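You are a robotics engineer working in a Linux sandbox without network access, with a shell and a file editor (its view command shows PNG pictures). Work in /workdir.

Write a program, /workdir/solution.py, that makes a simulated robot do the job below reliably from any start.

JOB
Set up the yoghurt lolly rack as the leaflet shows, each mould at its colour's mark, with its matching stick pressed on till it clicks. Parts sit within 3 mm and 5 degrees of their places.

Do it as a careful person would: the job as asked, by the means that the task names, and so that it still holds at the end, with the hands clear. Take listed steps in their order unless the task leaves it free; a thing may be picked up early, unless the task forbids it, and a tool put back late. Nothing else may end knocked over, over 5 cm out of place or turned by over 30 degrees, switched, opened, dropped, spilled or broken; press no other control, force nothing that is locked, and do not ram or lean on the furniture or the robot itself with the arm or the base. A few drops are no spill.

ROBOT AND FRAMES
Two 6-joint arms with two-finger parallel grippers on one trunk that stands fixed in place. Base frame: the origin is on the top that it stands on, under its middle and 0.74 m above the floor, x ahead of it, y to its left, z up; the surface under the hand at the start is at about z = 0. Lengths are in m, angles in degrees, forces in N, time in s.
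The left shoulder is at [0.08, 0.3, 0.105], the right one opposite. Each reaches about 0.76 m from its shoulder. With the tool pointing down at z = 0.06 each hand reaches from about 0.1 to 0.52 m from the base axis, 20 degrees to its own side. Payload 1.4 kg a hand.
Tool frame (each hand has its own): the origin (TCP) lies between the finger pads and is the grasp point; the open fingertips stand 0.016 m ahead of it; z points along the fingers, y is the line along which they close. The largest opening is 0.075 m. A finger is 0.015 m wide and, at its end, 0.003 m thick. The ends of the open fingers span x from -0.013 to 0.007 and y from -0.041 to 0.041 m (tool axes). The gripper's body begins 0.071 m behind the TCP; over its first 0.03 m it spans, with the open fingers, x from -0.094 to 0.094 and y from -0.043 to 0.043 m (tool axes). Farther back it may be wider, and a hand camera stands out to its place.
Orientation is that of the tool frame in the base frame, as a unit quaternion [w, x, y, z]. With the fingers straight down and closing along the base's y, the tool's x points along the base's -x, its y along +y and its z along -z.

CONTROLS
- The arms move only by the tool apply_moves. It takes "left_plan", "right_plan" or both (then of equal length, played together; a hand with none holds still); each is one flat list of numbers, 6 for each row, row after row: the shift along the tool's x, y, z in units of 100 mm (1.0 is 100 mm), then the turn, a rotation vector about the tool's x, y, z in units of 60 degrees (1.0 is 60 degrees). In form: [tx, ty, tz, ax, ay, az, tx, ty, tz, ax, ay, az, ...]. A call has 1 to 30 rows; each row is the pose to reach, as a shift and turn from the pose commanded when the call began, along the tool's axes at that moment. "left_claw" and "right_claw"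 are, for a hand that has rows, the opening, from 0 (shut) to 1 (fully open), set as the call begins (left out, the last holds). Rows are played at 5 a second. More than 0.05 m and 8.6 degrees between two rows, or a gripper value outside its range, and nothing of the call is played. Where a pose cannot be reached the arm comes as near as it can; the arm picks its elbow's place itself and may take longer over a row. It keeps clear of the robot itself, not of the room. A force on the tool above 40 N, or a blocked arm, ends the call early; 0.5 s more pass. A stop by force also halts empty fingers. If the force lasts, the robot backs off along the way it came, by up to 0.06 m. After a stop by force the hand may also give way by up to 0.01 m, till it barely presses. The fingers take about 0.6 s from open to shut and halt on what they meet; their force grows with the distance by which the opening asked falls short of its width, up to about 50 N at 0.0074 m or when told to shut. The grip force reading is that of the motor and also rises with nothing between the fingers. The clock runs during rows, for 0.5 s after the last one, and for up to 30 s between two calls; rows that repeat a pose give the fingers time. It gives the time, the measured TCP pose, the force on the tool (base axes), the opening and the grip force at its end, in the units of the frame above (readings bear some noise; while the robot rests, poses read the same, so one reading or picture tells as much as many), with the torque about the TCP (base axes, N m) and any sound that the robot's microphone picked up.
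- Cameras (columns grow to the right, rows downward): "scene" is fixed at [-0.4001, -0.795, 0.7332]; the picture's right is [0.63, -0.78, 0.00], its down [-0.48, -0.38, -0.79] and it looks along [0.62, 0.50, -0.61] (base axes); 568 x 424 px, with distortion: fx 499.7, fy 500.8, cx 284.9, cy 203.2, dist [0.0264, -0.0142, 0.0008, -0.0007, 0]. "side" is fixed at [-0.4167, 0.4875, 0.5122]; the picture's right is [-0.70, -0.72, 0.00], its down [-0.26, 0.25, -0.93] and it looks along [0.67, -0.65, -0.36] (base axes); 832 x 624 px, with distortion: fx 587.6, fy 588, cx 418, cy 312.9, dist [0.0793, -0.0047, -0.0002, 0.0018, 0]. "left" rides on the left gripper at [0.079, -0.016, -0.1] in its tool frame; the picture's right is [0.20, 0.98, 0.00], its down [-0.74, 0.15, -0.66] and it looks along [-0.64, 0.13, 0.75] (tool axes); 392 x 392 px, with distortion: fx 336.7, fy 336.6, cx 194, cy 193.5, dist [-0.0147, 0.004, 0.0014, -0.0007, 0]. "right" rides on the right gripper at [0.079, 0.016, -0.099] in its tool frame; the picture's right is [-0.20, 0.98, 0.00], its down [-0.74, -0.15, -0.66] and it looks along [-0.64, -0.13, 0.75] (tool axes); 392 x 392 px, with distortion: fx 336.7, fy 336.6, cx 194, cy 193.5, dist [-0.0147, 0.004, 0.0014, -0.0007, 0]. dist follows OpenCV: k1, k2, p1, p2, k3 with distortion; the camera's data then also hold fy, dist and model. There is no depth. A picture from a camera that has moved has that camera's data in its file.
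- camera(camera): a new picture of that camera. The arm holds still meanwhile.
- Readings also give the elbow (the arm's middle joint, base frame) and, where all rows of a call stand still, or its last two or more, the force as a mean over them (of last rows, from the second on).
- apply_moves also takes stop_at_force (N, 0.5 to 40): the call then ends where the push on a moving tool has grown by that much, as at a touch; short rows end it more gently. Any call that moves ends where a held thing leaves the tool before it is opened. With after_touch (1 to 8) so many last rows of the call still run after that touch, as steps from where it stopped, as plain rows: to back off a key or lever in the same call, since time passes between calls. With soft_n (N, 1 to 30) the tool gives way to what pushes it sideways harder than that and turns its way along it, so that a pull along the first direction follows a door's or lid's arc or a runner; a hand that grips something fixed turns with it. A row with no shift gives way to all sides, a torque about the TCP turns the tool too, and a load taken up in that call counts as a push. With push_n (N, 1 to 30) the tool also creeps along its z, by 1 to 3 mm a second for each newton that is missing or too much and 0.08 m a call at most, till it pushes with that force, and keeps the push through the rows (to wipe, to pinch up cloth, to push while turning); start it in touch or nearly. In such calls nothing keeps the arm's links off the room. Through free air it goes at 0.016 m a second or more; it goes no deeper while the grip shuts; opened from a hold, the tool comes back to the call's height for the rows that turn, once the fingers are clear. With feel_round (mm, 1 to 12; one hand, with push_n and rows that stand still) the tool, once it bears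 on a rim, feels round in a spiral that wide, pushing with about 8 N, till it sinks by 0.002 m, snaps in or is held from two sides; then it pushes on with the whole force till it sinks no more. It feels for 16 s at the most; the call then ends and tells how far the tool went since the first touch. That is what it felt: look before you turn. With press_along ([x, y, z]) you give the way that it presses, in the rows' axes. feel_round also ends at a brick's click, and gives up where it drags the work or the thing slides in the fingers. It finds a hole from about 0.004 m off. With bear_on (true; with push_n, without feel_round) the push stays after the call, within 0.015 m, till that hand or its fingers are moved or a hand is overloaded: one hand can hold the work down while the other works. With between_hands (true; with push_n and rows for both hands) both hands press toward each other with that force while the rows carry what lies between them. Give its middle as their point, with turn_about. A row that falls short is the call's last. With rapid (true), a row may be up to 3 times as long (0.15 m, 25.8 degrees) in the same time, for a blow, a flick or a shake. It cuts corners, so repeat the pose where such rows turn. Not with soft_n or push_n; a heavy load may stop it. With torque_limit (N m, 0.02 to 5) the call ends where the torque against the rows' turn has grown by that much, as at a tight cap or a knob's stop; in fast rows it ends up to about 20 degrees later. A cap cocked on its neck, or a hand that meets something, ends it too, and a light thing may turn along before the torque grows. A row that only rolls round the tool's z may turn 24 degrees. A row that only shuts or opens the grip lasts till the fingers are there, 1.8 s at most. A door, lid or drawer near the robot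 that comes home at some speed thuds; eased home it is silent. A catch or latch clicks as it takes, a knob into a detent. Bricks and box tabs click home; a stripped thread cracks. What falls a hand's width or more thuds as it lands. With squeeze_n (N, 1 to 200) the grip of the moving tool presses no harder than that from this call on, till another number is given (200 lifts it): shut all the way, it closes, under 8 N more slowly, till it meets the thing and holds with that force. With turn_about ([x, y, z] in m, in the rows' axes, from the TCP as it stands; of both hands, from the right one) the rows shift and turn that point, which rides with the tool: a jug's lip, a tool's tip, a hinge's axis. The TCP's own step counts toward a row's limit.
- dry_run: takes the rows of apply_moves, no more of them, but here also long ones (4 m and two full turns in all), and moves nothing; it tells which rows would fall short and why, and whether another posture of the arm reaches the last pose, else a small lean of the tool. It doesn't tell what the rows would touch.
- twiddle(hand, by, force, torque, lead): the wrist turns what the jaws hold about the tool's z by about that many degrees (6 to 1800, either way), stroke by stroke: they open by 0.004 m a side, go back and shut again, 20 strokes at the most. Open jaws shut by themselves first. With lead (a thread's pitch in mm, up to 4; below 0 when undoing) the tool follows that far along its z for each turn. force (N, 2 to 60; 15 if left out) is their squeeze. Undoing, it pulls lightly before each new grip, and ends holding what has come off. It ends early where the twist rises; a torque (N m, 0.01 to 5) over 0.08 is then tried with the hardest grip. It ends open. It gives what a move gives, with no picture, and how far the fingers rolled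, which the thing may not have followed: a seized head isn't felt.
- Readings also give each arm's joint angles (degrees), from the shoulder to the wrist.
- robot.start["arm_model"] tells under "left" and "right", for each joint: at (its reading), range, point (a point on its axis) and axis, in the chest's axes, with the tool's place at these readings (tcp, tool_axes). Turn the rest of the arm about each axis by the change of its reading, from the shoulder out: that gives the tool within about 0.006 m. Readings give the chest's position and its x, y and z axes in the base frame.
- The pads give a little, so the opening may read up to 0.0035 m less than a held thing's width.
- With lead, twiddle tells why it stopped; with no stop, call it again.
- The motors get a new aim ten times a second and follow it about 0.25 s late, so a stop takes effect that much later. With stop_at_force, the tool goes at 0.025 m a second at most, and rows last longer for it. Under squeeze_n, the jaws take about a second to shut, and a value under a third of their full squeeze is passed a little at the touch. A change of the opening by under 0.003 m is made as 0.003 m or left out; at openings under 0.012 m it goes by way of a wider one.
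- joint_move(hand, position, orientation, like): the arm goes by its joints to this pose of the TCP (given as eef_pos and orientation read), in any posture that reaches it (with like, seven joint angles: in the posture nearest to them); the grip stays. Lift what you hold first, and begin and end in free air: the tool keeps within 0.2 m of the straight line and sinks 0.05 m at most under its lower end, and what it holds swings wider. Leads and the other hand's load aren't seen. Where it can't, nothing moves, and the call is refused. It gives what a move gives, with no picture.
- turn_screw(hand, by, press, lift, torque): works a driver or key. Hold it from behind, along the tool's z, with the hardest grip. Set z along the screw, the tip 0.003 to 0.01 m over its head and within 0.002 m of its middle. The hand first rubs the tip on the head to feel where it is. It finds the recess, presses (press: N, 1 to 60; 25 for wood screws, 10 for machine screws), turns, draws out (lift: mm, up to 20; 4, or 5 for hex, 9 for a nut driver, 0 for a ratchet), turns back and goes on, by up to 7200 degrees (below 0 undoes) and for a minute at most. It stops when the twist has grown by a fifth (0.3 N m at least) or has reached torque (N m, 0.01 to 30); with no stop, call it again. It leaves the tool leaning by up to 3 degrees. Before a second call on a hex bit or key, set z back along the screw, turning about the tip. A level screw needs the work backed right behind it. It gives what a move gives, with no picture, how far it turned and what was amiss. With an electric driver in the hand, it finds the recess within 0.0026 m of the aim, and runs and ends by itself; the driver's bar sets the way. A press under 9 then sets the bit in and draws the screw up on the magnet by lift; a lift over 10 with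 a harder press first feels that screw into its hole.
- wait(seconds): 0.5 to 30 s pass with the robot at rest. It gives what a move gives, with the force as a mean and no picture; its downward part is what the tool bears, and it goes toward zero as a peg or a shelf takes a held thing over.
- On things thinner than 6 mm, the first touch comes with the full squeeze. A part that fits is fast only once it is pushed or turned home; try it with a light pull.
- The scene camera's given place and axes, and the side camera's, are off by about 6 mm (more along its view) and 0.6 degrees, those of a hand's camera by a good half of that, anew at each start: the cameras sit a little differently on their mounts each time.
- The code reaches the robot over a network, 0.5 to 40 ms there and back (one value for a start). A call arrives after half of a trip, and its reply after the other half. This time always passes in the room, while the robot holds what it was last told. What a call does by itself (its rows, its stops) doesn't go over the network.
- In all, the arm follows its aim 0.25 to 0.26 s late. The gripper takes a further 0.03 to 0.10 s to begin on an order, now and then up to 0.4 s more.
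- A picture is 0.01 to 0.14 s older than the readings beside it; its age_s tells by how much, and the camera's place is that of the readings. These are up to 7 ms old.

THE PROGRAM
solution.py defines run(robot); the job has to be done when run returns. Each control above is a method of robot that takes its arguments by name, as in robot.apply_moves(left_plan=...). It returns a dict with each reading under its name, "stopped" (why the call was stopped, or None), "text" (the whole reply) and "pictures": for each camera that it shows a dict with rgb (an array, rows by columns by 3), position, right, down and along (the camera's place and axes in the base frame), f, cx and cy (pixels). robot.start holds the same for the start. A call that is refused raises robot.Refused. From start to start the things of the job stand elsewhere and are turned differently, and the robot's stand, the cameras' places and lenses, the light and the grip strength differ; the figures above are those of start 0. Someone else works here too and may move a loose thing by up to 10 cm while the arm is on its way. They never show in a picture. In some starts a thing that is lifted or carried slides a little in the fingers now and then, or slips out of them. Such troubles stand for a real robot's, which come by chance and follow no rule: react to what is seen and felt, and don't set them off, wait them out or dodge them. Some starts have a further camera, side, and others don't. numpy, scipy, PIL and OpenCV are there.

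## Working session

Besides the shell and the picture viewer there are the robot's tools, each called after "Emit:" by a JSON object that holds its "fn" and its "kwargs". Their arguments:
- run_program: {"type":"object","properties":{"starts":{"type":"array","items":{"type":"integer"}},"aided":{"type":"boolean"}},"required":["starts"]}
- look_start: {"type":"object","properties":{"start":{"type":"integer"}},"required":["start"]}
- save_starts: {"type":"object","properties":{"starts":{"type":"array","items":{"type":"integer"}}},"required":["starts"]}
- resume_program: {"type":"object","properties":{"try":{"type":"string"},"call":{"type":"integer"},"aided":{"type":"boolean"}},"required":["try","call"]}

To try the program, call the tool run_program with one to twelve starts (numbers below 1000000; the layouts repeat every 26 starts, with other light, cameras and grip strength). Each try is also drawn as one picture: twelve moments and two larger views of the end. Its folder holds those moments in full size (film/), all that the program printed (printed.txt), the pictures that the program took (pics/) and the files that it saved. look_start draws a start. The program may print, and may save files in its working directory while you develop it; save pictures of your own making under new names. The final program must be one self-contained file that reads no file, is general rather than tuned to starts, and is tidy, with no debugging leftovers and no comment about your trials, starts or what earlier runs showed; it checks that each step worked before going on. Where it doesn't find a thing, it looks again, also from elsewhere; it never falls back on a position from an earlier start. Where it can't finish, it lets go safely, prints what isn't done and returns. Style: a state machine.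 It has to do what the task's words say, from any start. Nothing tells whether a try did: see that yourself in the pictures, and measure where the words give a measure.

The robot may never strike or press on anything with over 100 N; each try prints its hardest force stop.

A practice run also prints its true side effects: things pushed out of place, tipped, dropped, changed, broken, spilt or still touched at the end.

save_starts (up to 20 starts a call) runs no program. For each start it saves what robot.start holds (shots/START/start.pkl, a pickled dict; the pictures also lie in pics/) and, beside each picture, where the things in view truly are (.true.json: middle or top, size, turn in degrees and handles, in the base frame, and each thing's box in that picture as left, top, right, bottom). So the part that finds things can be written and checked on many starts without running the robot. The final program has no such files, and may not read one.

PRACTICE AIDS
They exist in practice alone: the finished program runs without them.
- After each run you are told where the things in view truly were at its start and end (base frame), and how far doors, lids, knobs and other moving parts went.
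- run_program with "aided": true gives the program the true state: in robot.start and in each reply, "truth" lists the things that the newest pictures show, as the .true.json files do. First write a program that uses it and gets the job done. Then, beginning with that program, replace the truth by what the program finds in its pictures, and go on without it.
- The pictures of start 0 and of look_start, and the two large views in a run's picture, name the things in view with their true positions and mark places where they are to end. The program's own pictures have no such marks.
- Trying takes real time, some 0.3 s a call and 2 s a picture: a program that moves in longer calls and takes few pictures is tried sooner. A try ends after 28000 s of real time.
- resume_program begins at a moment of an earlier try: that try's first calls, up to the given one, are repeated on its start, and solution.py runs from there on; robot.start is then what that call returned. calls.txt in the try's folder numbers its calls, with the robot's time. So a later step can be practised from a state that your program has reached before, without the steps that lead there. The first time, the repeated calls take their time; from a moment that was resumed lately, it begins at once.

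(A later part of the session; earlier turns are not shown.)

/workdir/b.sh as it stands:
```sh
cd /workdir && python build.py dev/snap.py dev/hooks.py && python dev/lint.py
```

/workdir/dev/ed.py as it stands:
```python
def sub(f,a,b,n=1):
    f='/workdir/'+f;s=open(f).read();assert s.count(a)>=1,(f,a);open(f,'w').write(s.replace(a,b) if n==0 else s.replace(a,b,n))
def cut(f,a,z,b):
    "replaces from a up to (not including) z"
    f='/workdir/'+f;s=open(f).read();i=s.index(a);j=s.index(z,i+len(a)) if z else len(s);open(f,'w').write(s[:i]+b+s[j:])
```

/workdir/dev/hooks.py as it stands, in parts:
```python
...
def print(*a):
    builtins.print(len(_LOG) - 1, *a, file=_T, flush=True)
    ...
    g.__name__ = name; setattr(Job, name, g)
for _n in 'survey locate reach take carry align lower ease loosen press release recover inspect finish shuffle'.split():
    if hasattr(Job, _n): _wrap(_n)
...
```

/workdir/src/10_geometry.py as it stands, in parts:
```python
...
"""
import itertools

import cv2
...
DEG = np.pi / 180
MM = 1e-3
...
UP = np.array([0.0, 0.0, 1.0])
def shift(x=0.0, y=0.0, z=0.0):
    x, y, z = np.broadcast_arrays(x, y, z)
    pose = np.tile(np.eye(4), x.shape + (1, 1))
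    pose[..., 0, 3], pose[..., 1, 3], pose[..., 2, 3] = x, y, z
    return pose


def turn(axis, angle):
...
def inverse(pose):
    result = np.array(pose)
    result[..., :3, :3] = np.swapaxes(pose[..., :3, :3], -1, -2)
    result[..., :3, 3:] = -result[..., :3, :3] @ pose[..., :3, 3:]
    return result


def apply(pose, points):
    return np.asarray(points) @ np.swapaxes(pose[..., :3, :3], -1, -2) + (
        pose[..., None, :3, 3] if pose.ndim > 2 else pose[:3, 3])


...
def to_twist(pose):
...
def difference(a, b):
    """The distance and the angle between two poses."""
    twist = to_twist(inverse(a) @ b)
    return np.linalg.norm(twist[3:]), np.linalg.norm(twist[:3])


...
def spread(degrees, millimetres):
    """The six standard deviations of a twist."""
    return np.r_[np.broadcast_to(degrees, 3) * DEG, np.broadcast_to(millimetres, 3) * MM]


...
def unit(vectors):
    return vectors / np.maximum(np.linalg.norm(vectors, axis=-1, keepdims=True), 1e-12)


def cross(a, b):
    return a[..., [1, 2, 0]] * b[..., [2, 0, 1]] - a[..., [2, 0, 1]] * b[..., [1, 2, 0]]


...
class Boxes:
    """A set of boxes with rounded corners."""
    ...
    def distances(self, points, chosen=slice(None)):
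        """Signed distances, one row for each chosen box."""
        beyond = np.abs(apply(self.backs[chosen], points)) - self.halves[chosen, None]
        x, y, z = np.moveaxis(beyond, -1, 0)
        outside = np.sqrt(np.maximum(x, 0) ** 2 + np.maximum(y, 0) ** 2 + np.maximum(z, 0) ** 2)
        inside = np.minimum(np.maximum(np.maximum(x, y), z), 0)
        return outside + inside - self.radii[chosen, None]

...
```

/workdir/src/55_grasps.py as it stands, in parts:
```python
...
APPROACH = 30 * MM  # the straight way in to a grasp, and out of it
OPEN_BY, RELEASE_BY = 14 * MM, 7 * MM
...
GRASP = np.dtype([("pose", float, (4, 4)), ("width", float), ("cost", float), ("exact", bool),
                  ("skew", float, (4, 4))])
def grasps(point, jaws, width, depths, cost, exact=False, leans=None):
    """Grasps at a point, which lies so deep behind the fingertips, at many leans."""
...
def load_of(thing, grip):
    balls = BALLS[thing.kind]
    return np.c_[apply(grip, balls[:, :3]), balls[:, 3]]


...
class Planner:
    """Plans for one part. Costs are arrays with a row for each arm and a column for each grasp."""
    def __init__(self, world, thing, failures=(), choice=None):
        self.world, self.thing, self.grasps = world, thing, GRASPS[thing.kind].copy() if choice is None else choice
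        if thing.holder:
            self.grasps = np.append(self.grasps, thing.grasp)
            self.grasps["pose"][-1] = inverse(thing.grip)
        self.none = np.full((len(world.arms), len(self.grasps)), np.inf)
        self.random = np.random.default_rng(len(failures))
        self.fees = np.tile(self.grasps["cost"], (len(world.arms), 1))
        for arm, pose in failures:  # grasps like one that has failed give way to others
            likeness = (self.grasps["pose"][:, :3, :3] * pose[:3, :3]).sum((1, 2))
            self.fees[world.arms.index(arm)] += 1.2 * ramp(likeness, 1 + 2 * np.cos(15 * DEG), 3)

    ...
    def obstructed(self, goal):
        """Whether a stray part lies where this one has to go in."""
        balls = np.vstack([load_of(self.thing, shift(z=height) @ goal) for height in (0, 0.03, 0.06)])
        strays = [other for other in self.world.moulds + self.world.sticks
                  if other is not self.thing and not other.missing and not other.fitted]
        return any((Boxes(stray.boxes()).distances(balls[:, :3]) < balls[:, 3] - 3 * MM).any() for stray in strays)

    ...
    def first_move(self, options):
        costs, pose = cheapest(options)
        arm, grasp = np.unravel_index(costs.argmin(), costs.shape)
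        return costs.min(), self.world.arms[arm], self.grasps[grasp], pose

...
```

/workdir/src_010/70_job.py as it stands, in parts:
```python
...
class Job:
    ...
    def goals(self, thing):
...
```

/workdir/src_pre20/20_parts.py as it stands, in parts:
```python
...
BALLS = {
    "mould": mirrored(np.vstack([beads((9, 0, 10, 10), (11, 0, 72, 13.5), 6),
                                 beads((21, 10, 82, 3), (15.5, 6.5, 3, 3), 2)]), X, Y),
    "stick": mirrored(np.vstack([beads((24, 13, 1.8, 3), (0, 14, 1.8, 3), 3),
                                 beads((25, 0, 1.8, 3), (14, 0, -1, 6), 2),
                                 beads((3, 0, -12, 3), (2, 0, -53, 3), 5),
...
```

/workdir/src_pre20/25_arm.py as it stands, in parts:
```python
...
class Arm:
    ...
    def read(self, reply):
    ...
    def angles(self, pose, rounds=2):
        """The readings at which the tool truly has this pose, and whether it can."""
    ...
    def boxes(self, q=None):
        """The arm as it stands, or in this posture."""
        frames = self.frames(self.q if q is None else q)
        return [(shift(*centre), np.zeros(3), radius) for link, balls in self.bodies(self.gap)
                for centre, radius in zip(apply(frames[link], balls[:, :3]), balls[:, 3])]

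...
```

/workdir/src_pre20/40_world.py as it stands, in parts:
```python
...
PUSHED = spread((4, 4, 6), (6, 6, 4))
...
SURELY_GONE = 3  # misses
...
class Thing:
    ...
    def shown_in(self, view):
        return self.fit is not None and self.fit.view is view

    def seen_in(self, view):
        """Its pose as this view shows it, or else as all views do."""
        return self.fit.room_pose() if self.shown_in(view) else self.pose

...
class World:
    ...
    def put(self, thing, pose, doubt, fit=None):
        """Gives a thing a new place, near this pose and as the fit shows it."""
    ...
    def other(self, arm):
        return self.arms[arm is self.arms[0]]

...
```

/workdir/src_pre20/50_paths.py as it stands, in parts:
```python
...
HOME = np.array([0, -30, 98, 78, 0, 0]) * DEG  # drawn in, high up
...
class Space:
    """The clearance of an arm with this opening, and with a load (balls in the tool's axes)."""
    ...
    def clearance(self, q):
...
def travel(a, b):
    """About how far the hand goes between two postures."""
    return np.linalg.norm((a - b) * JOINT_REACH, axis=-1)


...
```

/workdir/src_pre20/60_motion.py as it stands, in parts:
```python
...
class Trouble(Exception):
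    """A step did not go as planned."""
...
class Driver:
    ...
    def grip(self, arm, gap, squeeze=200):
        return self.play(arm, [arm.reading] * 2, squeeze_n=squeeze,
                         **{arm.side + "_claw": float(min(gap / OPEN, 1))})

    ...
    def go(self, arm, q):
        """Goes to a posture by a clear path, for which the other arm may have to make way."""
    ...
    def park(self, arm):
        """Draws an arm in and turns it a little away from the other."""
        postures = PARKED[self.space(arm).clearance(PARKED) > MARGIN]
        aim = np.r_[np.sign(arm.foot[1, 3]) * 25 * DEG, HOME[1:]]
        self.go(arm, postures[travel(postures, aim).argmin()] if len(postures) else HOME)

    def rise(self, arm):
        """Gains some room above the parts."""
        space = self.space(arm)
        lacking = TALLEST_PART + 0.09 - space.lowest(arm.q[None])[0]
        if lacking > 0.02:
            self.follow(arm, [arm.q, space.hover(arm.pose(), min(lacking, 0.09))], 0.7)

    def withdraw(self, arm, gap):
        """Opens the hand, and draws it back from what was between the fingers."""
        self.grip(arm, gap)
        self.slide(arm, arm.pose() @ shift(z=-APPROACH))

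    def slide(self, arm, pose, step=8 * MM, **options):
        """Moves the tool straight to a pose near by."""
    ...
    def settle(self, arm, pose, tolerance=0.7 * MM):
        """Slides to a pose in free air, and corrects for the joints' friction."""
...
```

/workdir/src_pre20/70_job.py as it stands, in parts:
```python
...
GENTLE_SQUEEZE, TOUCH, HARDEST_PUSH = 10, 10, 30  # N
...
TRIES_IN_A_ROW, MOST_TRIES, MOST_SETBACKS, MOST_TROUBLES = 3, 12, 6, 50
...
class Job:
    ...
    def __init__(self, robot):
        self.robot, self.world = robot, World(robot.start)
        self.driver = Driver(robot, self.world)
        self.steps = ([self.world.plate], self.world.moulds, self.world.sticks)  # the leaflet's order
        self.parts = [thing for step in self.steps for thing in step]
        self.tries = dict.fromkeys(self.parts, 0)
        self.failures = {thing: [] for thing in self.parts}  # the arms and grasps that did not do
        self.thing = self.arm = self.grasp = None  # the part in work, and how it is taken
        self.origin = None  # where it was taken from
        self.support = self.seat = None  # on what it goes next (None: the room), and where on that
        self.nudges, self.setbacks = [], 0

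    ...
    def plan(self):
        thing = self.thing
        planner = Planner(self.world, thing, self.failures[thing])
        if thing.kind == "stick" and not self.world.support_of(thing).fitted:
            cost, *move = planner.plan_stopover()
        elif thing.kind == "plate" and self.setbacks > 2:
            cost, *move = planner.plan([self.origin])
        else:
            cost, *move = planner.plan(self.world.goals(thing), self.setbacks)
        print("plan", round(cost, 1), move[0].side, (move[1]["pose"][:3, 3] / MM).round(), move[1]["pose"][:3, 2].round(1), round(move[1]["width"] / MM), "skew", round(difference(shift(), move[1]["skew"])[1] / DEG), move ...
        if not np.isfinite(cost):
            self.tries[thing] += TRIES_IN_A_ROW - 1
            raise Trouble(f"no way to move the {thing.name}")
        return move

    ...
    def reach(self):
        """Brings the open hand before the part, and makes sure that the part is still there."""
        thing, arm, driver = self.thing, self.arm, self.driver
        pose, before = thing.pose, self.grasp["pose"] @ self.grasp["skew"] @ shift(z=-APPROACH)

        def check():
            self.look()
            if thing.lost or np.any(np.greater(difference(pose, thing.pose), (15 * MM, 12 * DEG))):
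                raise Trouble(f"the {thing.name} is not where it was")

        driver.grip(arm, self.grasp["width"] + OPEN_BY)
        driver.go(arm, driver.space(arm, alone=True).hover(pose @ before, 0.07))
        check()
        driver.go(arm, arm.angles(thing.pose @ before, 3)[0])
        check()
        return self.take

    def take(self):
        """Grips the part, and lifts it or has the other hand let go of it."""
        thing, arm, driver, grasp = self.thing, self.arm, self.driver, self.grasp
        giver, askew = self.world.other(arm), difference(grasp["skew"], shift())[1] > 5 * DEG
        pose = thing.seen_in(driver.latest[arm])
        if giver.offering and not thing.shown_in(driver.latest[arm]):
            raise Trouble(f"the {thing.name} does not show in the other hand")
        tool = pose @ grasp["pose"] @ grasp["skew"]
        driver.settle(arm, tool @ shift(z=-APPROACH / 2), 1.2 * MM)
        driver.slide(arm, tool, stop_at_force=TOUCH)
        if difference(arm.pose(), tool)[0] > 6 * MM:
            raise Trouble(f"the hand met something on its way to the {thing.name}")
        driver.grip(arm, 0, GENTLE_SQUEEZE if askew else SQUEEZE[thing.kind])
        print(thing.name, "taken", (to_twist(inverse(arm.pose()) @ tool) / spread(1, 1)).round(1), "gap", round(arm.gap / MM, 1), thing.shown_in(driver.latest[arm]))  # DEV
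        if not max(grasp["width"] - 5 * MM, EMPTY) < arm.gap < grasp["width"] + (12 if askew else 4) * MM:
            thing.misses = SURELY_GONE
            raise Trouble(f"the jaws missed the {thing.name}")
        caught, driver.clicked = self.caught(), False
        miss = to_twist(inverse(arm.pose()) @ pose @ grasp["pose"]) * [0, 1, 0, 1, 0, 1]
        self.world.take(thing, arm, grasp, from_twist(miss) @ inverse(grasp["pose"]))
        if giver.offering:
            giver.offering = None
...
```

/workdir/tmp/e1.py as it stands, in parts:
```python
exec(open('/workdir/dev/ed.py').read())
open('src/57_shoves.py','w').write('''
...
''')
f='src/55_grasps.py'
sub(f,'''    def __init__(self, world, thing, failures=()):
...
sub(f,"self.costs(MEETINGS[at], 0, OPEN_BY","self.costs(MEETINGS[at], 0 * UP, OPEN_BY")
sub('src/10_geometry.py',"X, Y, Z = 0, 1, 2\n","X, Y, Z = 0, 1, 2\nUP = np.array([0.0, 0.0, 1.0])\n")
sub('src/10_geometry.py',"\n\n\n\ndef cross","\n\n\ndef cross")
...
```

```bash
cd /workdir && cat > src/57_shoves.py <<'EOF'


# --------------------------------------------------------------------------
# A part that no grasp can take where it lies is dragged or pushed a little way.
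# --------------------------------------------------------------------------

FINGERTIP = 12 * MM  # along the tool's z
STROKES = np.array([apply(turn(Z, angle * DEG), (length * MM, 0, 0))
                    for angle in range(0, 360, 10) for length in (25, 45, 70)])


def middle_of(thing):
    return apply(thing.pose, BALLS[thing.kind][:, :3]).mean(0)


def pokes(world, thing, arm, random, count=30000):
    """Poses of the fingertips, on a part or close beside it, that the arm has room for."""
    part, space = Boxes(thing.boxes()), Space(world, arm, 0, but=[thing], alone=True)

    def fitting(tips):
        tips = tips[part.distances(tips[:, :3, 3]).min(0) < 16 * MM]
        q, possible = arm.angles(tips @ shift(z=-FINGERTIP), 1)
        return tips[possible][space.clearance(q[possible]) > 2 * MM]

    outward = np.arctan2(*(middle_of(thing) - arm.foot[:3, 3])[1::-1])
    yaws, leans, rolls = random.uniform((-50, 0, -180), (50, 80, 180), (count, 3)).T * DEG
    spots = shift(*random.normal(middle_of(thing), (0.025, 0.025, 0.01), (count, 3)).T)
    found = fitting(spots @ turn(Z, outward + yaws) @ turn(Y, np.pi - leans) @ turn(Z, rolls))
    found = np.resize(found, (count // 2 if len(found) else 0, 4, 4))
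    x, y, z, *offsets = (random.normal(size=(len(found), 6)) * spread((4, 4, 7), 7)).T
    return fitting(found @ shift(*offsets) @ turn(X, x) @ turn(Y, y) @ turn(Z, z))


def rough_grasps(world, thing, random):
    """Grasps that pinch a part anyhow, and grasps of nothing beside it."""
    tips = np.vstack([pokes(world, thing, arm, random) for arm in world.arms])
    pinching = Boxes(thing.boxes()).distances(tips[:, :3, 3]).min(0) < 0
    choice = np.zeros(len(tips), GRASP)
    choice["pose"], choice["skew"] = inverse(thing.pose) @ tips @ shift(z=-FINGERTIP), shift()
    choice["width"] = pinching * random.choice((0.01, 0.02, 0.032, 0.045), len(tips))
    choice["cost"] = np.where(pinching, np.arccos(np.abs(choice["pose"][:, :2, Y]).max(1)) / (15 * DEG), 1.5)
    planner = Planner(world, thing, choice=choice)
    return choice[np.isfinite(planner.costs(thing.pose, 0 * UP, OPEN_BY, planner.fees)).any(0)]


def useful_strokes(world, thing):
    """The strokes that slide a part freely to an easier reach or into the open, and what each gains."""
    room, balls = Boxes(world.boxes([thing])), load_of(thing, thing.pose)
    spots = middle_of(thing) + np.vstack([0 * UP, STROKES])
    reach = np.min([np.linalg.norm(spots - arm.foot[:3, 3], axis=1) for arm in world.arms], 0)
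    merits = (np.minimum(room.distances(spots).min(0), 0.11) - np.maximum(np.abs(reach - 0.38), 0.1)
              - 0.15 * np.linalg.norm(spots - world.base.pose[:3, 3], axis=1))
    for stroke, gain in zip(STROKES, merits[1:] - merits[0]):
        gaps = [(room.distances(balls[:, :3] + share * stroke) - balls[:, 3]).min() for share in np.linspace(0, 1, 5)]
        if gain > 0 and min(gaps) > min(gaps[0] - 1 * MM, 5 * MM):
            yield stroke, gain


def plan_shove(world, thing, failures):
    """The best way to shift a part: its cost, the arm, the grasp and the stroke."""
    choice = rough_grasps(world, thing, np.random.default_rng(len(failures)))
    planner, part, options = Planner(world, thing, failures, choice), Boxes(thing.boxes()), []
    tips = (thing.pose @ choice["pose"] @ shift(z=FINGERTIP))[:, :3, 3]
    for stroke, gain in useful_strokes(world, thing) if len(choice) else ():
        way = unit(stroke)
        meeting = np.any([part.distances(tips + way * step * MM) < 0 for step in range(2, 22, 3)], (0, 1))
        off_centre = np.where(meeting, np.abs(cross(middle_of(thing) - tips, way)[:, Z]), np.inf)
        costs = planner.fees + (np.where(choice["width"], 0, off_centre) - gain) / 0.012
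        costs[costs > np.sort(costs.min(0))[:150].max()] = np.inf
        costs = planner.costs(thing.pose, stroke, OPEN_BY, costs)
        options.append((planner.costs(shift(*stroke) @ thing.pose, 0 * UP, OPEN_BY, costs), stroke))
    return planner.first_move(options) if options else (np.inf,)
EOF
cat > tmp/e2.py <<'EOF'
exec(open('/workdir/dev/ed.py').read())
f='src/70_job.py'
sub(f,'''        self.origin = None  # where it was taken from
''','''        self.origin = None  # where it was taken from
        self.stroke = None  # by how much it is to slide, if it is only shoved
''')
sub(f,'''        print("plan", round(cost, 1)''','''        awkward = not np.isfinite(cost) or difference(move[1]["skew"], shift())[1] > 15 * DEG
        shoving = awkward and thing.colour and not thing.holder and self.tries[thing] > TRIES_IN_A_ROW
        self.stroke = None
        if shoving and not planner.obstructed(self.world.goals(thing)[0]):
            price, *shove = plan_shove(self.world, thing, self.failures[thing])
            if np.isfinite(price):
                cost, move, self.stroke = price, shove, shove[-1]
        print("plan", round(cost, 1)''')
sub(f,'''move[2] is None or move[2][:3, 3].round(2))  # DEV''','''move[2] is None or (move[2] if move[2].ndim == 1 else move[2][:3, 3]).round(2))  # DEV''')
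sub(f,'''        check()
        return self.take

''','''        check()
        return self.take if self.stroke is None else self.shove

    def close_in(self):
        """Goes the last stretch to the grasp; returns the part's pose."""
        thing, arm, driver = self.thing, self.arm, self.driver
        pose = thing.seen_in(driver.latest[arm])
        tool = pose @ self.grasp["pose"] @ self.grasp["skew"]
        driver.settle(arm, tool @ shift(z=-APPROACH / 2), 1.2 * MM)
        driver.slide(arm, tool, stop_at_force=TOUCH)
        if difference(arm.pose(), tool)[0] > 6 * MM:
            raise Trouble(f"the hand met something on its way to the {thing.name}")
        return pose

    def shove(self):
        """Slides a part to a better place, where it is then looked for."""
        thing, arm, driver = self.thing, self.arm, self.driver
        tool = self.close_in() @ self.grasp["pose"]
        driver.grip(arm, 0, GENTLE_SQUEEZE)
        driver.slide(arm, shift(*self.stroke) @ tool, stop_at_force=1.5 * TOUCH)
        print("shoved", round(arm.gap / MM, 1), ((arm.pose() - tool)[:3, 3] / MM).round(), arm.force)  # DEV
        self.world.put(thing, shift(*(arm.pose() - tool)[:2, 3]) @ thing.pose, PUSHED)
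        thing.misses = SURELY_GONE
        self.failures[thing].append((arm, self.grasp["pose"]))
        driver.withdraw(arm, self.grasp["width"] + OPEN_BY)
        driver.rise(arm)
        return self.choose

''')
cut(f,'''        pose = thing.seen_in(driver.latest[arm])
        if giver.offering and''','''        driver.grip(arm, 0, GENTLE_SQUEEZE if askew''','''        if giver.offering and not thing.shown_in(driver.latest[arm]):
            raise Trouble(f"the {thing.name} does not show in the other hand")
        pose = self.close_in()
''')
sub(f,'''(to_twist(inverse(arm.pose()) @ tool) / spread(1, 1)).round(1), "gap"''','''(to_twist(inverse(arm.pose()) @ pose @ grasp["pose"] @ grasp["skew"]) / spread(1, 1)).round(1), "gap"''')
sub('src/55_grasps.py','''            self.grasps["pose"][-1] = inverse(thing.grip)
''','''            self.grasps["pose"][-1] = inverse(thing.grip)
            self.grasps["width"][-1] = np.clip(thing.grasp["width"], thing.holder.gap, thing.holder.gap + 5 * MM)
''')
sub('src/60_motion.py','''        self.go(arm, postures[travel(postures, aim).argmin()] if len(postures) else HOME)
''','''        for index in np.argsort(travel(postures, aim))[:3]:
            with contextlib.suppress(NoWay):
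                return self.go(arm, postures[index])
''')
sub('src/60_motion.py','''"""Draws an arm in and turns it a little away from the other."""''','''"""Draws an arm in and turns it a little away from the other, if there is a way."""''')
sub('src/10_geometry.py','import itertools\n','import contextlib\nimport itertools\n')
sub('dev/hooks.py','finish shuffle','finish shove')
EOF
python tmp/e2.py; sed -n '/def take/,/driver.grip(arm, 0, GENTLE/p' src/70_job.py; python dev/sh1.py; sh b.sh | grep -v "unused local"
```

```text
    def take(self):
        """Grips the part, and lifts it or has the other hand let go of it."""
        thing, arm, driver, grasp = self.thing, self.arm, self.driver, self.grasp
        giver, askew = self.world.other(arm), difference(grasp["skew"], shift())[1] > 5 * DEG
        if giver.offering and not thing.shown_in(driver.latest[arm]):
            raise Trouble(f"the {thing.name} does not show in the other hand")
        pose = self.close_in()
        driver.grip(arm, 0, GENTLE_SQUEEZE if askew else SQUEEZE[thing.kind])
(1, ['w10 sk34 r -0.2 r0.666->0.632 d[-54. -45.] lean56 z17 (3s)', 'pick 4.0'])
14 0 0 ['pick 1.4']
14 60 0 ['pick 4.5']
14 120 1 ['w32 sk25 r -4.8 r0.628->0.568 d[-12.  69.] lean31 z25 (9s)', 'pick 4.3']
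14 180 0 ['pick 3.5']
14 240 0 ['pick 3.3']
14 300 3 ['w45 sk28 r -4.9 r0.648->0.594 d[-12.  69.] lean40 z25 (9s)', 'w45 sk23 r -3.7 r0.602->0.550 d[-12.  69.] lean24 z25 (9s)', 'w45 sk16 r -4.2 r0.568->0.529 d[ 0. 70.] lean18 z21 (8s)', 'pick 1.9']
3 0 2 ['w10 sk36 r -2.4 r0.711->0.666 d[-61. -35.] lean58 z28 (5s)', 'w20 sk38 r 0.4 r0.685->0.646 d[-44.  -8.] lean46 z29 (6s)', 'pick 3.4']
3 60 2 ['w32 sk49 r -1.6 r0.717->0.671 d[-61. -35.] lean57 z29 (4s)', 'w45 sk62 r 0.8 r0.688->0.619 d[-69.  12.] lean56 z31 (5s)', 'pick 1.3']
3 120 1 ['w32 sk54 r -0.8 r0.714->0.652 d[-69. -12.] lean55 z31 (4s)', 'pick 6.6']
3 180 1 ['w32 sk38 r -1.5 r0.707->0.671 d[-54. -45.] lean54 z28 (4s)', 'pick 6.2']
3 240 0 ['pick 8.4']
3 300 0 ['pick 3.4']
unused globals ['SLOT', 'UPRIGHT', '_', '_JOB', 'os']
unused members []
unknown self attrs []
```

Emit:
{"fn": "run_program", "kwargs": {"starts": [11,1,17,19,20,22,23,24,3,14,21,37], "aided": true}}

```text
start 11: the program ran to its end; ended at 994 s after 654 calls; force stops 0; side effects: none; picture: runs/020_start11/film.png
truly, at the start (base frame, m): rack base middle [0.264, -0.268, 0.033], turned 119.0 degrees; slotted plate middle [0.442, -0.134, 0.018], turned -38.0 degrees; lolly mould middle [0.006, 0.139, 0.043], turned -24.0 degrees; lolly mould middle [0.113, 0.138, 0.043], turned -165.0 degrees; lolly mould middle [0.104, -0.07, 0.043], turned -136.0 degrees; lolly mould middle [0.174, -0.021, 0.043], turned 110.0 degrees; lolly mould middle [0.276, 0.155, 0.043], turned 40.0 degrees; lolly stick middle [0.576, -0.378, 0.055], turned -45.0 degrees; lolly stick middle [0.507, -0.456, 0.053], turned -60.0 degrees; lolly stick middle [0.698, -0.508, 0.018], turned -59.0 degrees; lolly stick middle [0.494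, -0.594, 0.018], turned -141.0 degrees; lolly stick middle [0.756, -0.24, 0.018], turned -127.0 degrees; plate rest middle [0.442, -0.134, 0.007], turned -38.0 degrees; stick block middle [0.608, -0.41, 0.028], turned -45.0 degrees; leaflet middle [0.566, 0.018, 0.133], turned -48.0 degrees
truly, at the end (base frame, m): rack base middle [0.264, -0.268, 0.033], turned 119.0 degrees; slotted plate middle [0.264, -0.267, 0.054], turned -61.0 degrees; lolly mould middle [0.202, -0.155, 0.049], turned -61.0 degrees; lolly mould middle [0.233, -0.212, 0.049], turned 119.0 degrees; lolly mould middle [0.264, -0.268, 0.049], turned 119.0 degrees; lolly mould middle [0.295, -0.323, 0.049], turned -61.0 degrees; lolly mould middle [0.325, -0.379, 0.049], turned -61.0 degrees; lolly stick middle [0.202, -0.154, 0.084], turned -61.0 degrees; lolly stick middle [0.234, -0.212, 0.084], turned -61.0 degrees; lolly stick middle [0.265, -0.268, 0.084], turned 119.0 degrees; lolly stick middle [0.295, -0.322, 0.085], turned 119.0 degrees; lolly stick middle [0.775, -0.235, 0.021], turned -144.0 degrees; plate rest middle [0.442, -0.135, 0.007], turned -38.0 degrees; stick block middle [0.608, -0.411, 0.028], turned -45.0 degrees
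fitted 10 calls 655 wall 1287 cpu 162

start 1: the program ran to its end; ended at 1042 s after 726 calls; force stops 0; side effects: none; picture: runs/020_start1/film.png
truly, at the start (base frame, m): rack base middle [0.239, -0.167, 0.033], turned -96.0 degrees; slotted plate middle [0.377, -0.172, 0.018], turned -87.0 degrees; lolly mould middle [0.111, 0.147, 0.043], turned -18.0 degrees; lolly mould middle [0.314, 0.234, 0.043], turned -175.0 degrees; lolly mould middle [0.117, 0.048, 0.043], turned -114.0 degrees; lolly mould middle [0.241, 0.121, 0.043], turned 20.0 degrees; lolly mould middle [0.321, 0.132, 0.043], turned 150.0 degrees; lolly stick middle [0.29, -0.425, 0.055], turned -90.0 degrees; lolly stick middle [0.107, -0.451, 0.018], turned 44.0 degrees; lolly stick middle [0.356, -0.613, 0.018], turned 76.0 degrees; lolly stick middle [0.1, -0.58, 0.018], turned 18.0 degrees; lolly stick middle [0.36, -0.425, 0.055], turned -90.0 degrees; plate rest middle [0.377, -0.172, 0.007], turned -87.0 degrees; stick block middle [0.29, -0.47, 0.028], turned -90.0 degrees; leaflet middle [0.563, -0.071, 0.133], turned -86.0 degrees
truly, at the end (base frame, m): rack base middle [0.239, -0.167, 0.033], turned -96.0 degrees; slotted plate middle [0.239, -0.167, 0.054], turned -96.0 degrees; lolly mould middle [0.254, -0.039, 0.049], turned -97.0 degrees; lolly mould middle [0.246, -0.103, 0.049], turned 84.0 degrees; lolly mould middle [0.24, -0.167, 0.049], turned -96.0 degrees; lolly mould middle [0.232, -0.23, 0.049], turned 84.0 degrees; lolly mould middle [0.225, -0.294, 0.049], turned -96.0 degrees; lolly stick middle [0.254, -0.039, 0.084], turned 83.0 degrees; lolly stick middle [0.246, -0.103, 0.084], turned 84.0 degrees; lolly stick middle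 [0.24, -0.166, 0.084], turned -96.0 degrees; lolly stick middle [0.232, -0.23, 0.084], turned 84.0 degrees; lolly stick middle [0.225, -0.294, 0.084], turned -96.0 degrees; stick block middle [0.29, -0.47, 0.028], turned -90.0 degrees; plate rest middle [0.377, -0.172, 0.007], turned -87.0 degrees
fitted 11 calls 727 wall 1514 cpu 103

start 17: the program ran to its end; ended at 824 s after 568 calls; force stops 0; side effects: none; picture: runs/020_start17/film.png
truly, at the start (base frame, m): rack base middle [0.205, -0.2, 0.033], turned -89.0 degrees; slotted plate middle [0.331, -0.19, 0.018], turned -93.0 degrees; lolly mould middle [0.109, 0.074, 0.043], turned 34.0 degrees; lolly mould middle [0.31, 0.144, 0.043], turned -154.0 degrees; lolly mould middle [0.205, 0.14, 0.043], turned 20.0 degrees; lolly mould middle [0.186, 0.055, 0.043], turned 48.0 degrees; lolly mould middle [0.427, 0.148, 0.043], turned 164.0 degrees; lolly stick middle [0.24, -0.475, 0.055], turned -90.0 degrees; lolly stick middle [0.14, -0.49, 0.054], turned 76.0 degrees; lolly stick middle [0.289, -0.603, 0.054], turned 53.0 degrees; lolly stick middle [0.307, -0.682, 0.018], turned 90.0 degrees; lolly stick middle [0.405, -0.48, 0.018], turned 107.0 degrees; plate rest middle [0.331, -0.19, 0.007], turned -93.0 degrees; leaflet middle [0.528, -0.157, 0.133], turned -88.0 degrees; stick block middle [0.24, -0.52, 0.028], turned -90.0 degrees
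truly, at the end (base frame, m): rack base middle [0.205, -0.2, 0.033], turned -89.0 degrees; slotted plate middle [0.205, -0.2, 0.054], turned -89.0 degrees; lolly mould middle [0.202, -0.072, 0.049], turned 91.0 degrees; lolly mould middle [0.203, -0.136, 0.049], turned 91.0 degrees; lolly mould middle [0.206, -0.201, 0.049], turned -89.0 degrees; lolly mould middle [0.207, -0.265, 0.049], turned 91.0 degrees; lolly mould middle [0.207, -0.328, 0.049], turned 91.0 degrees; lolly stick middle [0.202, -0.072, 0.084], turned 91.0 degrees; lolly stick middle [0.203, -0.136, 0.085], turned -89.0 degrees; lolly stick middle [0.206, -0.2, 0.084], turned 91.0 degrees; lolly stick middle [0.207, -0.265, 0.085], turned 91.0 degrees; lolly stick middle [0.208, -0.328, 0.084], turned -89.0 degrees; stick block middle [0.24, -0.52, 0.028], turned -90.0 degrees; plate rest middle [0.331, -0.19, 0.007], turned -93.0 degrees; leaflet middle [0.528, -0.157, 0.133], turned -88.0 degrees
fitted 11 calls 569 wall 1155 cpu 105

start 19: the program ran to its end; ended at 1059 s after 734 calls; force stops 0; side effects: none; picture: runs/020_start19/film.png
truly, at the start (base frame, m): rack base middle [0.229, -0.224, 0.033], turned -80.0 degrees; slotted plate middle [0.393, -0.172, 0.018], turned -83.0 degrees; lolly mould middle [0.184, 0.256, 0.043], turned -178.0 degrees; lolly mould middle [0.386, 0.22, 0.043], turned 55.0 degrees; lolly mould middle [0.202, 0.028, 0.043], turned -108.0 degrees; lolly mould middle [0.264, 0.108, 0.043], turned 78.0 degrees; lolly mould middle [0.445, 0.138, 0.043], turned 91.0 degrees; lolly stick middle [0.356, -0.38, 0.014], turned -1.0 degrees; lolly stick middle [0.22, -0.475, 0.055], turned -90.0 degrees; lolly stick middle [0.337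, -0.671, 0.018], turned 75.0 degrees; lolly stick middle [0.118, -0.581, 0.018], turned -104.0 degrees; lolly stick middle [0.458, -0.562, 0.018], turned -35.0 degrees; plate rest middle [0.393, -0.172, 0.007], turned -83.0 degrees; leaflet middle [0.573, -0.253, 0.133], turned -93.0 degrees; stick block middle [0.29, -0.52, 0.028], turned -90.0 degrees
truly, at the end (base frame, m): rack base middle [0.229, -0.224, 0.033], turned -80.0 degrees; slotted plate middle [0.23, -0.224, 0.054], turned -80.0 degrees; lolly mould middle [0.209, -0.099, 0.049], turned 99.0 degrees; lolly mould middle [0.219, -0.16, 0.049], turned -81.0 degrees; lolly mould middle [0.23, -0.225, 0.049], turned 100.0 degrees; lolly mould middle [0.241, -0.287, 0.049], turned -80.0 degrees; lolly mould middle [0.251, -0.351, 0.049], turned -80.0 degrees; lolly stick middle [0.209, -0.099, 0.084], turned -81.0 degrees; lolly stick middle [0.219, -0.161, 0.084], turned -80.0 degrees; lolly stick middle [0.23, -0.225, 0.084], turned 99.0 degrees; lolly stick middle [0.241, -0.287, 0.084], turned -80.0 degrees; lolly stick middle [0.251, -0.351, 0.084], turned 100.0 degrees; stick block middle [0.29, -0.52, 0.028], turned -90.0 degrees; plate rest middle [0.393, -0.172, 0.007], turned -83.0 degrees; leaflet middle [0.573, -0.253, 0.133], turned -93.0 degrees
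fitted 11 calls 735 wall 1523 cpu 154

start 20: the program ran to its end; ended at 711 s after 509 calls; force stops 0; side effects: none; picture: runs/020_start20/film.png
truly, at the start (base frame, m): rack base middle [0.229, -0.222, 0.033], turned -94.0 degrees; slotted plate middle [0.383, -0.224, 0.018], turned -89.0 degrees; lolly mould middle [0.159, 0.166, 0.043], turned 81.0 degrees; lolly mould middle [0.143, 0.013, 0.043], turned 72.0 degrees; lolly mould middle [0.151, 0.095, 0.043], turned -178.0 degrees; lolly mould middle [0.274, 0.04, 0.043], turned 112.0 degrees; lolly mould middle [0.349, 0.051, 0.043], turned -112.0 degrees; lolly stick middle [0.316, -0.504, 0.055], turned -98.0 degrees; lolly stick middle [0.114, -0.496, 0.018], turned -10.0 degrees; lolly stick middle [0.321, -0.718, 0.018], turned -53.0 degrees; lolly stick middle [0.119, -0.698, 0.018], turned 97.0 degrees; lolly stick middle [0.413, -0.55, 0.054], turned -176.0 degrees; plate rest middle [0.383, -0.224, 0.007], turned -89.0 degrees; leaflet middle [0.578, -0.266, 0.133], turned -88.0 degrees; stick block middle [0.31, -0.548, 0.028], turned -98.0 degrees
truly, at the end (base frame, m): rack base middle [0.229, -0.222, 0.033], turned -94.0 degrees; slotted plate middle [0.23, -0.222, 0.054], turned -94.0 degrees; lolly mould middle [0.238, -0.094, 0.049], turned 86.0 degrees; lolly mould middle [0.233, -0.158, 0.049], turned 86.0 degrees; lolly mould middle [0.23, -0.222, 0.049], turned 86.0 degrees; lolly mould middle [0.226, -0.286, 0.049], turned 86.0 degrees; lolly mould middle [0.222, -0.349, 0.049], turned 86.0 degrees; lolly stick middle [0.238, -0.094, 0.084], turned 86.0 degrees; lolly stick middle [0.233, -0.159, 0.084], turned 86.0 degrees; lolly stick middle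 [0.23, -0.222, 0.084], turned 86.0 degrees; lolly stick middle [0.226, -0.286, 0.084], turned -93.0 degrees; lolly stick middle [0.222, -0.349, 0.084], turned -94.0 degrees; stick block middle [0.31, -0.548, 0.028], turned -98.0 degrees; plate rest middle [0.383, -0.224, 0.007], turned -89.0 degrees; leaflet middle [0.578, -0.266, 0.133], turned -88.0 degrees
fitted 11 calls 510 wall 998 cpu 90

start 22: the program ran to its end; ended at 847 s after 603 calls; force stops 0; side effects: none; picture: runs/020_start22/film.png
truly, at the start (base frame, m): rack base middle [0.217, -0.125, 0.033], turned -100.0 degrees; slotted plate middle [0.384, -0.128, 0.018], turned -89.0 degrees; lolly mould middle [0.187, 0.325, 0.043], turned -18.0 degrees; lolly mould middle [0.437, 0.217, 0.043], turned 21.0 degrees; lolly mould middle [0.088, 0.112, 0.043], turned 3.0 degrees; lolly mould middle [0.315, 0.141, 0.043], turned -84.0 degrees; lolly mould middle [0.499, 0.12, 0.043], turned 124.0 degrees; lolly stick middle [0.241, -0.459, 0.055], turned -91.0 degrees; lolly stick middle [0.171, -0.458, 0.055], turned -91.0 degrees; lolly stick middle [0.24, -0.549, 0.055], turned -91.0 degrees; lolly stick middle [0.12, -0.49, 0.018], turned -13.0 degrees; lolly stick middle [0.364, -0.375, 0.018], turned 87.0 degrees; plate rest middle [0.384, -0.128, 0.007], turned -89.0 degrees; leaflet middle [0.575, -0.146, 0.133], turned -87.0 degrees; stick block middle [0.24, -0.504, 0.028], turned -91.0 degrees
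truly, at the end (base frame, m): rack base middle [0.217, -0.125, 0.033], turned -100.0 degrees; slotted plate middle [0.216, -0.124, 0.054], turned -100.0 degrees; lolly mould middle [0.24, 0.001, 0.049], turned -100.0 degrees; lolly mould middle [0.229, -0.061, 0.049], turned -100.0 degrees; lolly mould middle [0.216, -0.124, 0.049], turned -101.0 degrees; lolly mould middle [0.206, -0.188, 0.049], turned -100.0 degrees; lolly mould middle [0.193, -0.251, 0.049], turned 80.0 degrees; lolly stick middle [0.24, 0.002, 0.084], turned 80.0 degrees; lolly stick middle [0.228, -0.061, 0.084], turned 80.0 degrees; lolly stick middle [0.216, -0.124, 0.084], turned 79.0 degrees; lolly stick middle [0.205, -0.187, 0.084], turned 80.0 degrees; lolly stick middle [0.193, -0.251, 0.084], turned 80.0 degrees; stick block middle [0.24, -0.504, 0.028], turned -91.0 degrees; plate rest middle [0.386, -0.13, 0.007], turned -89.0 degrees
fitted 11 calls 604 wall 1233 cpu 90

start 23: the program ran to its end; ended at 655 s after 496 calls; force stops 0; side effects: none; picture: runs/020_start23/film.png
truly, at the start (base frame, m): rack base middle [0.283, -0.267, 0.033], turned -89.0 degrees; slotted plate middle [0.398, -0.232, 0.018], turned -96.0 degrees; lolly mould middle [0.242, 0.065, 0.043], turned 35.0 degrees; lolly mould middle [0.473, 0.084, 0.043], turned 78.0 degrees; lolly mould middle [0.092, -0.101, 0.043], turned -158.0 degrees; lolly mould middle [0.28, 0.003, 0.043], turned 11.0 degrees; lolly mould middle [0.342, 0.032, 0.043], turned -106.0 degrees; lolly stick middle [0.357, -0.553, 0.055], turned -99.0 degrees; lolly stick middle [0.135, -0.412, 0.018], turned -147.0 degrees; lolly stick middle [0.344, -0.642, 0.055], turned -99.0 degrees; lolly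 stick middle [0.168, -0.581, 0.018], turned -146.0 degrees; lolly stick middle [0.432, -0.53, 0.054], turned 37.0 degrees; plate rest middle [0.398, -0.232, 0.007], turned -96.0 degrees; leaflet middle [0.58, -0.25, 0.133], turned -88.0 degrees; stick block middle [0.35, -0.598, 0.028], turned -99.0 degrees
truly, at the end (base frame, m): rack base middle [0.283, -0.267, 0.033], turned -89.0 degrees; slotted plate middle [0.284, -0.267, 0.054], turned -89.0 degrees; lolly mould middle [0.28, -0.139, 0.049], turned 91.0 degrees; lolly mould middle [0.282, -0.204, 0.049], turned 91.0 degrees; lolly mould middle [0.284, -0.267, 0.049], turned -89.0 degrees; lolly mould middle [0.285, -0.331, 0.049], turned -89.0 degrees; lolly mould middle [0.287, -0.394, 0.049], turned 91.0 degrees; lolly stick middle [0.281, -0.139, 0.085], turned -89.0 degrees; lolly stick middle [0.282, -0.205, 0.085], turned 90.0 degrees; lolly stick middle [0.284, -0.267, 0.084], turned -89.0 degrees; lolly stick middle [0.285, -0.331, 0.085], turned 92.0 degrees; lolly stick middle [0.287, -0.395, 0.084], turned 90.0 degrees; plate rest middle [0.398, -0.232, 0.007], turned -96.0 degrees; stick block middle [0.35, -0.598, 0.028], turned -99.0 degrees; leaflet middle [0.58, -0.25, 0.133], turned -88.0 degrees
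fitted 11 calls 497 wall 938 cpu 82

start 24: the program ran to its end; ended at 713 s after 547 calls; force stops 0; side effects: none; picture: runs/020_start24/film.png
truly, at the start (base frame, m): rack base middle [0.276, -0.241, 0.033], turned -93.0 degrees; slotted plate middle [0.396, -0.25, 0.018], turned -89.0 degrees; lolly mould middle [0.133, 0.123, 0.043], turned 60.0 degrees; lolly mould middle [0.276, 0.183, 0.043], turned 72.0 degrees; lolly mould middle [0.071, -0.088, 0.043], turned 44.0 degrees; lolly mould middle [0.341, 0.033, 0.043], turned -37.0 degrees; lolly mould middle [0.411, -0.006, 0.043], turned -64.0 degrees; lolly stick middle [0.339, -0.43, 0.021], turned 147.0 degrees; lolly stick middle [0.256, -0.543, 0.055], turned -92.0 degrees; lolly stick middle [0.322, -0.636, 0.055], turned -92.0 degrees; lolly stick middle [0.129, -0.519, 0.018], turned -169.0 degrees; lolly stick middle [0.438, -0.52, 0.018], turned 68.0 degrees; plate rest middle [0.395, -0.25, 0.007], turned -90.0 degrees; leaflet middle [0.561, -0.245, 0.133], turned -92.0 degrees; stick block middle [0.324, -0.591, 0.028], turned -92.0 degrees
truly, at the end (base frame, m): rack base middle [0.276, -0.241, 0.033], turned -93.0 degrees; slotted plate middle [0.276, -0.241, 0.054], turned -93.0 degrees; lolly mould middle [0.283, -0.113, 0.049], turned 86.0 degrees; lolly mould middle [0.279, -0.177, 0.049], turned 87.0 degrees; lolly mould middle [0.276, -0.241, 0.049], turned 87.0 degrees; lolly mould middle [0.272, -0.304, 0.049], turned -93.0 degrees; lolly mould middle [0.269, -0.369, 0.049], turned -93.0 degrees; lolly stick middle [0.283, -0.113, 0.084], turned -94.0 degrees; lolly stick middle [0.279, -0.177, 0.084], turned -93.0 degrees; lolly stick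 middle [0.276, -0.241, 0.084], turned -93.0 degrees; lolly stick middle [0.272, -0.304, 0.084], turned 87.0 degrees; lolly stick middle [0.269, -0.369, 0.084], turned 87.0 degrees; stick block middle [0.324, -0.591, 0.028], turned -92.0 degrees; plate rest middle [0.395, -0.25, 0.007], turned -90.0 degrees; leaflet middle [0.561, -0.245, 0.133], turned -92.0 degrees
fitted 11 calls 548 wall 1006 cpu 80

start 3: the program ran to its end; ended at 974 s after 714 calls; force stops 0; side effects: none; picture: runs/020_start3/film.png
truly, at the start (base frame, m): rack base middle [0.335, -0.341, 0.033], turned 64.0 degrees; slotted plate middle [0.474, -0.119, 0.018], turned -46.0 degrees; lolly mould middle [0.097, -0.152, 0.043], turned -103.0 degrees; lolly mould middle [0.114, 0.001, 0.043], turned 82.0 degrees; lolly mould middle [0.298, -0.093, 0.043], turned -2.0 degrees; lolly mould middle [0.205, 0.053, 0.043], turned 74.0 degrees; lolly mould middle [0.287, 0.039, 0.043], turned 92.0 degrees; lolly stick middle [0.672, -0.324, 0.055], turned -63.0 degrees; lolly stick middle [0.461, -0.481, 0.018], turned -127.0 degrees; lolly stick middle [0.75, -0.423, 0.054], turned -143.0 degrees; lolly stick middle [0.583, -0.547, 0.018], turned -148.0 degrees; lolly stick middle [0.735, -0.292, 0.055], turned -63.0 degrees; plate rest middle [0.474, -0.119, 0.007], turned -46.0 degrees; stick block middle [0.693, -0.364, 0.028], turned -63.0 degrees; leaflet middle [0.592, 0.009, 0.133], turned -42.0 degrees
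truly, at the end (base frame, m): rack base middle [0.335, -0.341, 0.033], turned 64.0 degrees; slotted plate middle [0.335, -0.342, 0.054], turned -116.0 degrees; lolly mould middle [0.39, -0.226, 0.049], turned -116.0 degrees; lolly mould middle [0.362, -0.284, 0.049], turned 64.0 degrees; lolly mould middle [0.335, -0.342, 0.049], turned 64.0 degrees; lolly mould middle [0.308, -0.399, 0.049], turned 64.0 degrees; lolly mould middle [0.281, -0.457, 0.049], turned 64.0 degrees; lolly stick middle [0.39, -0.226, 0.084], turned -116.0 degrees; lolly stick middle [0.362, -0.284, 0.084], turned 65.0 degrees; lolly stick middle [0.335, -0.341, 0.084], turned -116.0 degrees; lolly stick middle [0.308, -0.4, 0.085], turned 64.0 degrees; lolly stick middle [0.281, -0.457, 0.084], turned 65.0 degrees; plate rest middle [0.474, -0.119, 0.007], turned -46.0 degrees
fitted 11 calls 715 wall 1440 cpu 118

start 14: the program ran to its end; ended at 720 s after 524 calls; force stops 0; side effects: none; picture: runs/020_start14/film.png
truly, at the start (base frame, m): rack base middle [0.227, -0.182, 0.033], turned -94.0 degrees; slotted plate middle [0.345, -0.2, 0.018], turned -90.0 degrees; lolly mould middle [0.128, 0.181, 0.043], turned 62.0 degrees; lolly mould middle [0.278, 0.209, 0.043], turned 21.0 degrees; lolly mould middle [0.11, -0.018, 0.043], turned 49.0 degrees; lolly mould middle [0.257, 0.102, 0.043], turned -114.0 degrees; lolly mould middle [0.339, 0.111, 0.043], turned -91.0 degrees; lolly stick middle [0.24, -0.475, 0.055], turned -90.0 degrees; lolly stick middle [-0.023, -0.453, 0.018], turned -176.0 degrees; lolly stick middle [0.364, -0.678, 0.018], turned 165.0 degrees; lolly stick middle [0.091, -0.62, 0.018], turned -1.0 degrees; lolly stick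 middle [0.307, -0.435, 0.053], turned 143.0 degrees; plate rest middle [0.345, -0.2, 0.007], turned -90.0 degrees; leaflet middle [0.521, -0.167, 0.133], turned -94.0 degrees; stick block middle [0.24, -0.52, 0.028], turned -90.0 degrees
truly, at the end (base frame, m): rack base middle [0.227, -0.182, 0.033], turned -94.0 degrees; slotted plate middle [0.227, -0.183, 0.054], turned -94.0 degrees; lolly mould middle [0.237, -0.056, 0.049], turned 86.0 degrees; lolly mould middle [0.232, -0.119, 0.049], turned -94.0 degrees; lolly mould middle [0.226, -0.183, 0.049], turned 86.0 degrees; lolly mould middle [0.222, -0.246, 0.049], turned -94.0 degrees; lolly mould middle [0.218, -0.31, 0.049], turned 86.0 degrees; lolly stick middle [0.237, -0.055, 0.085], turned 86.0 degrees; lolly stick middle [0.232, -0.12, 0.084], turned -94.0 degrees; lolly stick middle [0.226, -0.183, 0.084], turned 86.0 degrees; lolly stick middle [0.223, -0.246, 0.084], turned 86.0 degrees; lolly stick middle [0.218, -0.31, 0.084], turned 86.0 degrees; stick block middle [0.24, -0.52, 0.028], turned -90.0 degrees; plate rest middle [0.345, -0.2, 0.007], turned -90.0 degrees; leaflet middle [0.521, -0.167, 0.133], turned -94.0 degrees
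fitted 11 calls 525 wall 1032 cpu 81

start 21: the program ran to its end; ended at 970 s after 651 calls; force stops 0; side effects: none; picture: runs/020_start21/film.png
truly, at the start (base frame, m): rack base middle [0.204, -0.043, 0.033], turned 80.0 degrees; slotted plate middle [0.355, -0.005, 0.018], turned -88.0 degrees; lolly mould middle [0.168, 0.336, 0.043], turned -70.0 degrees; lolly mould middle [0.33, 0.372, 0.043], turned 168.0 degrees; lolly mould middle [0.08, 0.143, 0.043], turned 140.0 degrees; lolly mould middle [0.155, 0.244, 0.043], turned 69.0 degrees; lolly mould middle [0.236, 0.344, 0.043], turned -98.0 degrees; lolly stick middle [0.24, -0.325, 0.055], turned -90.0 degrees; lolly stick middle [0.14, -0.342, 0.054], turned -97.0 degrees; lolly stick middle [0.318, -0.503, 0.018], turned -79.0 degrees; lolly stick middle [0.122, -0.519, 0.018], turned -93.0 degrees; lolly stick middle [0.476, -0.288, 0.018], turned 95.0 degrees; stick block middle [0.24, -0.37, 0.028], turned -90.0 degrees; leaflet middle [0.521, 0.041, 0.133], turned -93.0 degrees; plate rest middle [0.355, -0.005, 0.007], turned -88.0 degrees
truly, at the end (base frame, m): rack base middle [0.204, -0.043, 0.033], turned 80.0 degrees; slotted plate middle [0.204, -0.042, 0.054], turned -100.0 degrees; lolly mould middle [0.227, 0.084, 0.049], turned -100.0 degrees; lolly mould middle [0.215, 0.021, 0.049], turned 80.0 degrees; lolly mould middle [0.204, -0.043, 0.049], turned 80.0 degrees; lolly mould middle [0.193, -0.105, 0.049], turned 80.0 degrees; lolly mould middle [0.182, -0.169, 0.049], turned 80.0 degrees; lolly stick middle [0.227, 0.084, 0.084], turned 80.0 degrees; lolly stick middle [0.215, 0.021, 0.084], turned -100.0 degrees; lolly stick middle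 [0.204, -0.043, 0.084], turned 80.0 degrees; lolly stick middle [0.193, -0.105, 0.084], turned -101.0 degrees; lolly stick middle [0.182, -0.169, 0.085], turned -101.0 degrees; stick block middle [0.24, -0.37, 0.028], turned -90.0 degrees
fitted 11 calls 652 wall 1327 cpu 125

start 37: the program did not end by itself; ended at 589 s after 427 calls; force stops 0; side effects: none; picture: runs/020_start37/film.png
truly, at the start (base frame, m): rack base middle [0.264, -0.268, 0.033], turned 119.0 degrees; slotted plate middle [0.442, -0.134, 0.018], turned -38.0 degrees; lolly mould middle [0.006, 0.139, 0.043], turned -24.0 degrees; lolly mould middle [0.113, 0.138, 0.043], turned -165.0 degrees; lolly mould middle [0.104, -0.07, 0.043], turned -136.0 degrees; lolly mould middle [0.174, -0.021, 0.043], turned 110.0 degrees; lolly mould middle [0.276, 0.155, 0.043], turned 40.0 degrees; lolly stick middle [0.576, -0.378, 0.055], turned -45.0 degrees; lolly stick middle [0.507, -0.456, 0.053], turned -60.0 degrees; lolly stick middle [0.698, -0.508, 0.018], turned -59.0 degrees; lolly stick middle [0.494, -0.594, 0.018], turned -141.0 degrees; lolly stick middle [0.756, -0.24, 0.018], turned -127.0 degrees; plate rest middle [0.442, -0.134, 0.007], turned -38.0 degrees; stick block middle [0.608, -0.41, 0.028], turned -45.0 degrees; leaflet middle [0.566, 0.018, 0.133], turned -48.0 degrees
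truly, at the end (base frame, m): rack base middle [0.264, -0.268, 0.033], turned 119.0 degrees; slotted plate middle [0.264, -0.267, 0.054], turned -61.0 degrees; lolly mould middle [0.201, -0.155, 0.049], turned -61.0 degrees; lolly mould middle [0.233, -0.21, 0.049], turned 119.0 degrees; lolly mould middle [0.263, -0.267, 0.049], turned 119.0 degrees; lolly mould middle [0.295, -0.323, 0.049], turned -61.0 degrees; lolly mould middle [0.326, -0.379, 0.049], turned -61.0 degrees; lolly stick middle [0.201, -0.155, 0.084], turned -61.0 degrees; lolly stick middle [0.233, -0.21, 0.084], turned -61.0 degrees; lolly stick middle [0.698, -0.508, 0.018], turned -59.0 degrees; lolly stick middle [0.294, -0.322, 0.085], turned 119.0 degrees; lolly stick middle [0.755, -0.238, 0.021], turned -126.0 degrees; stick block middle [0.608, -0.411, 0.028], turned -45.0 degrees; plate rest middle [0.442, -0.135, 0.007], turned -38.0 degrees; leaflet middle [0.566, 0.019, 0.133], turned -48.0 degrees
```

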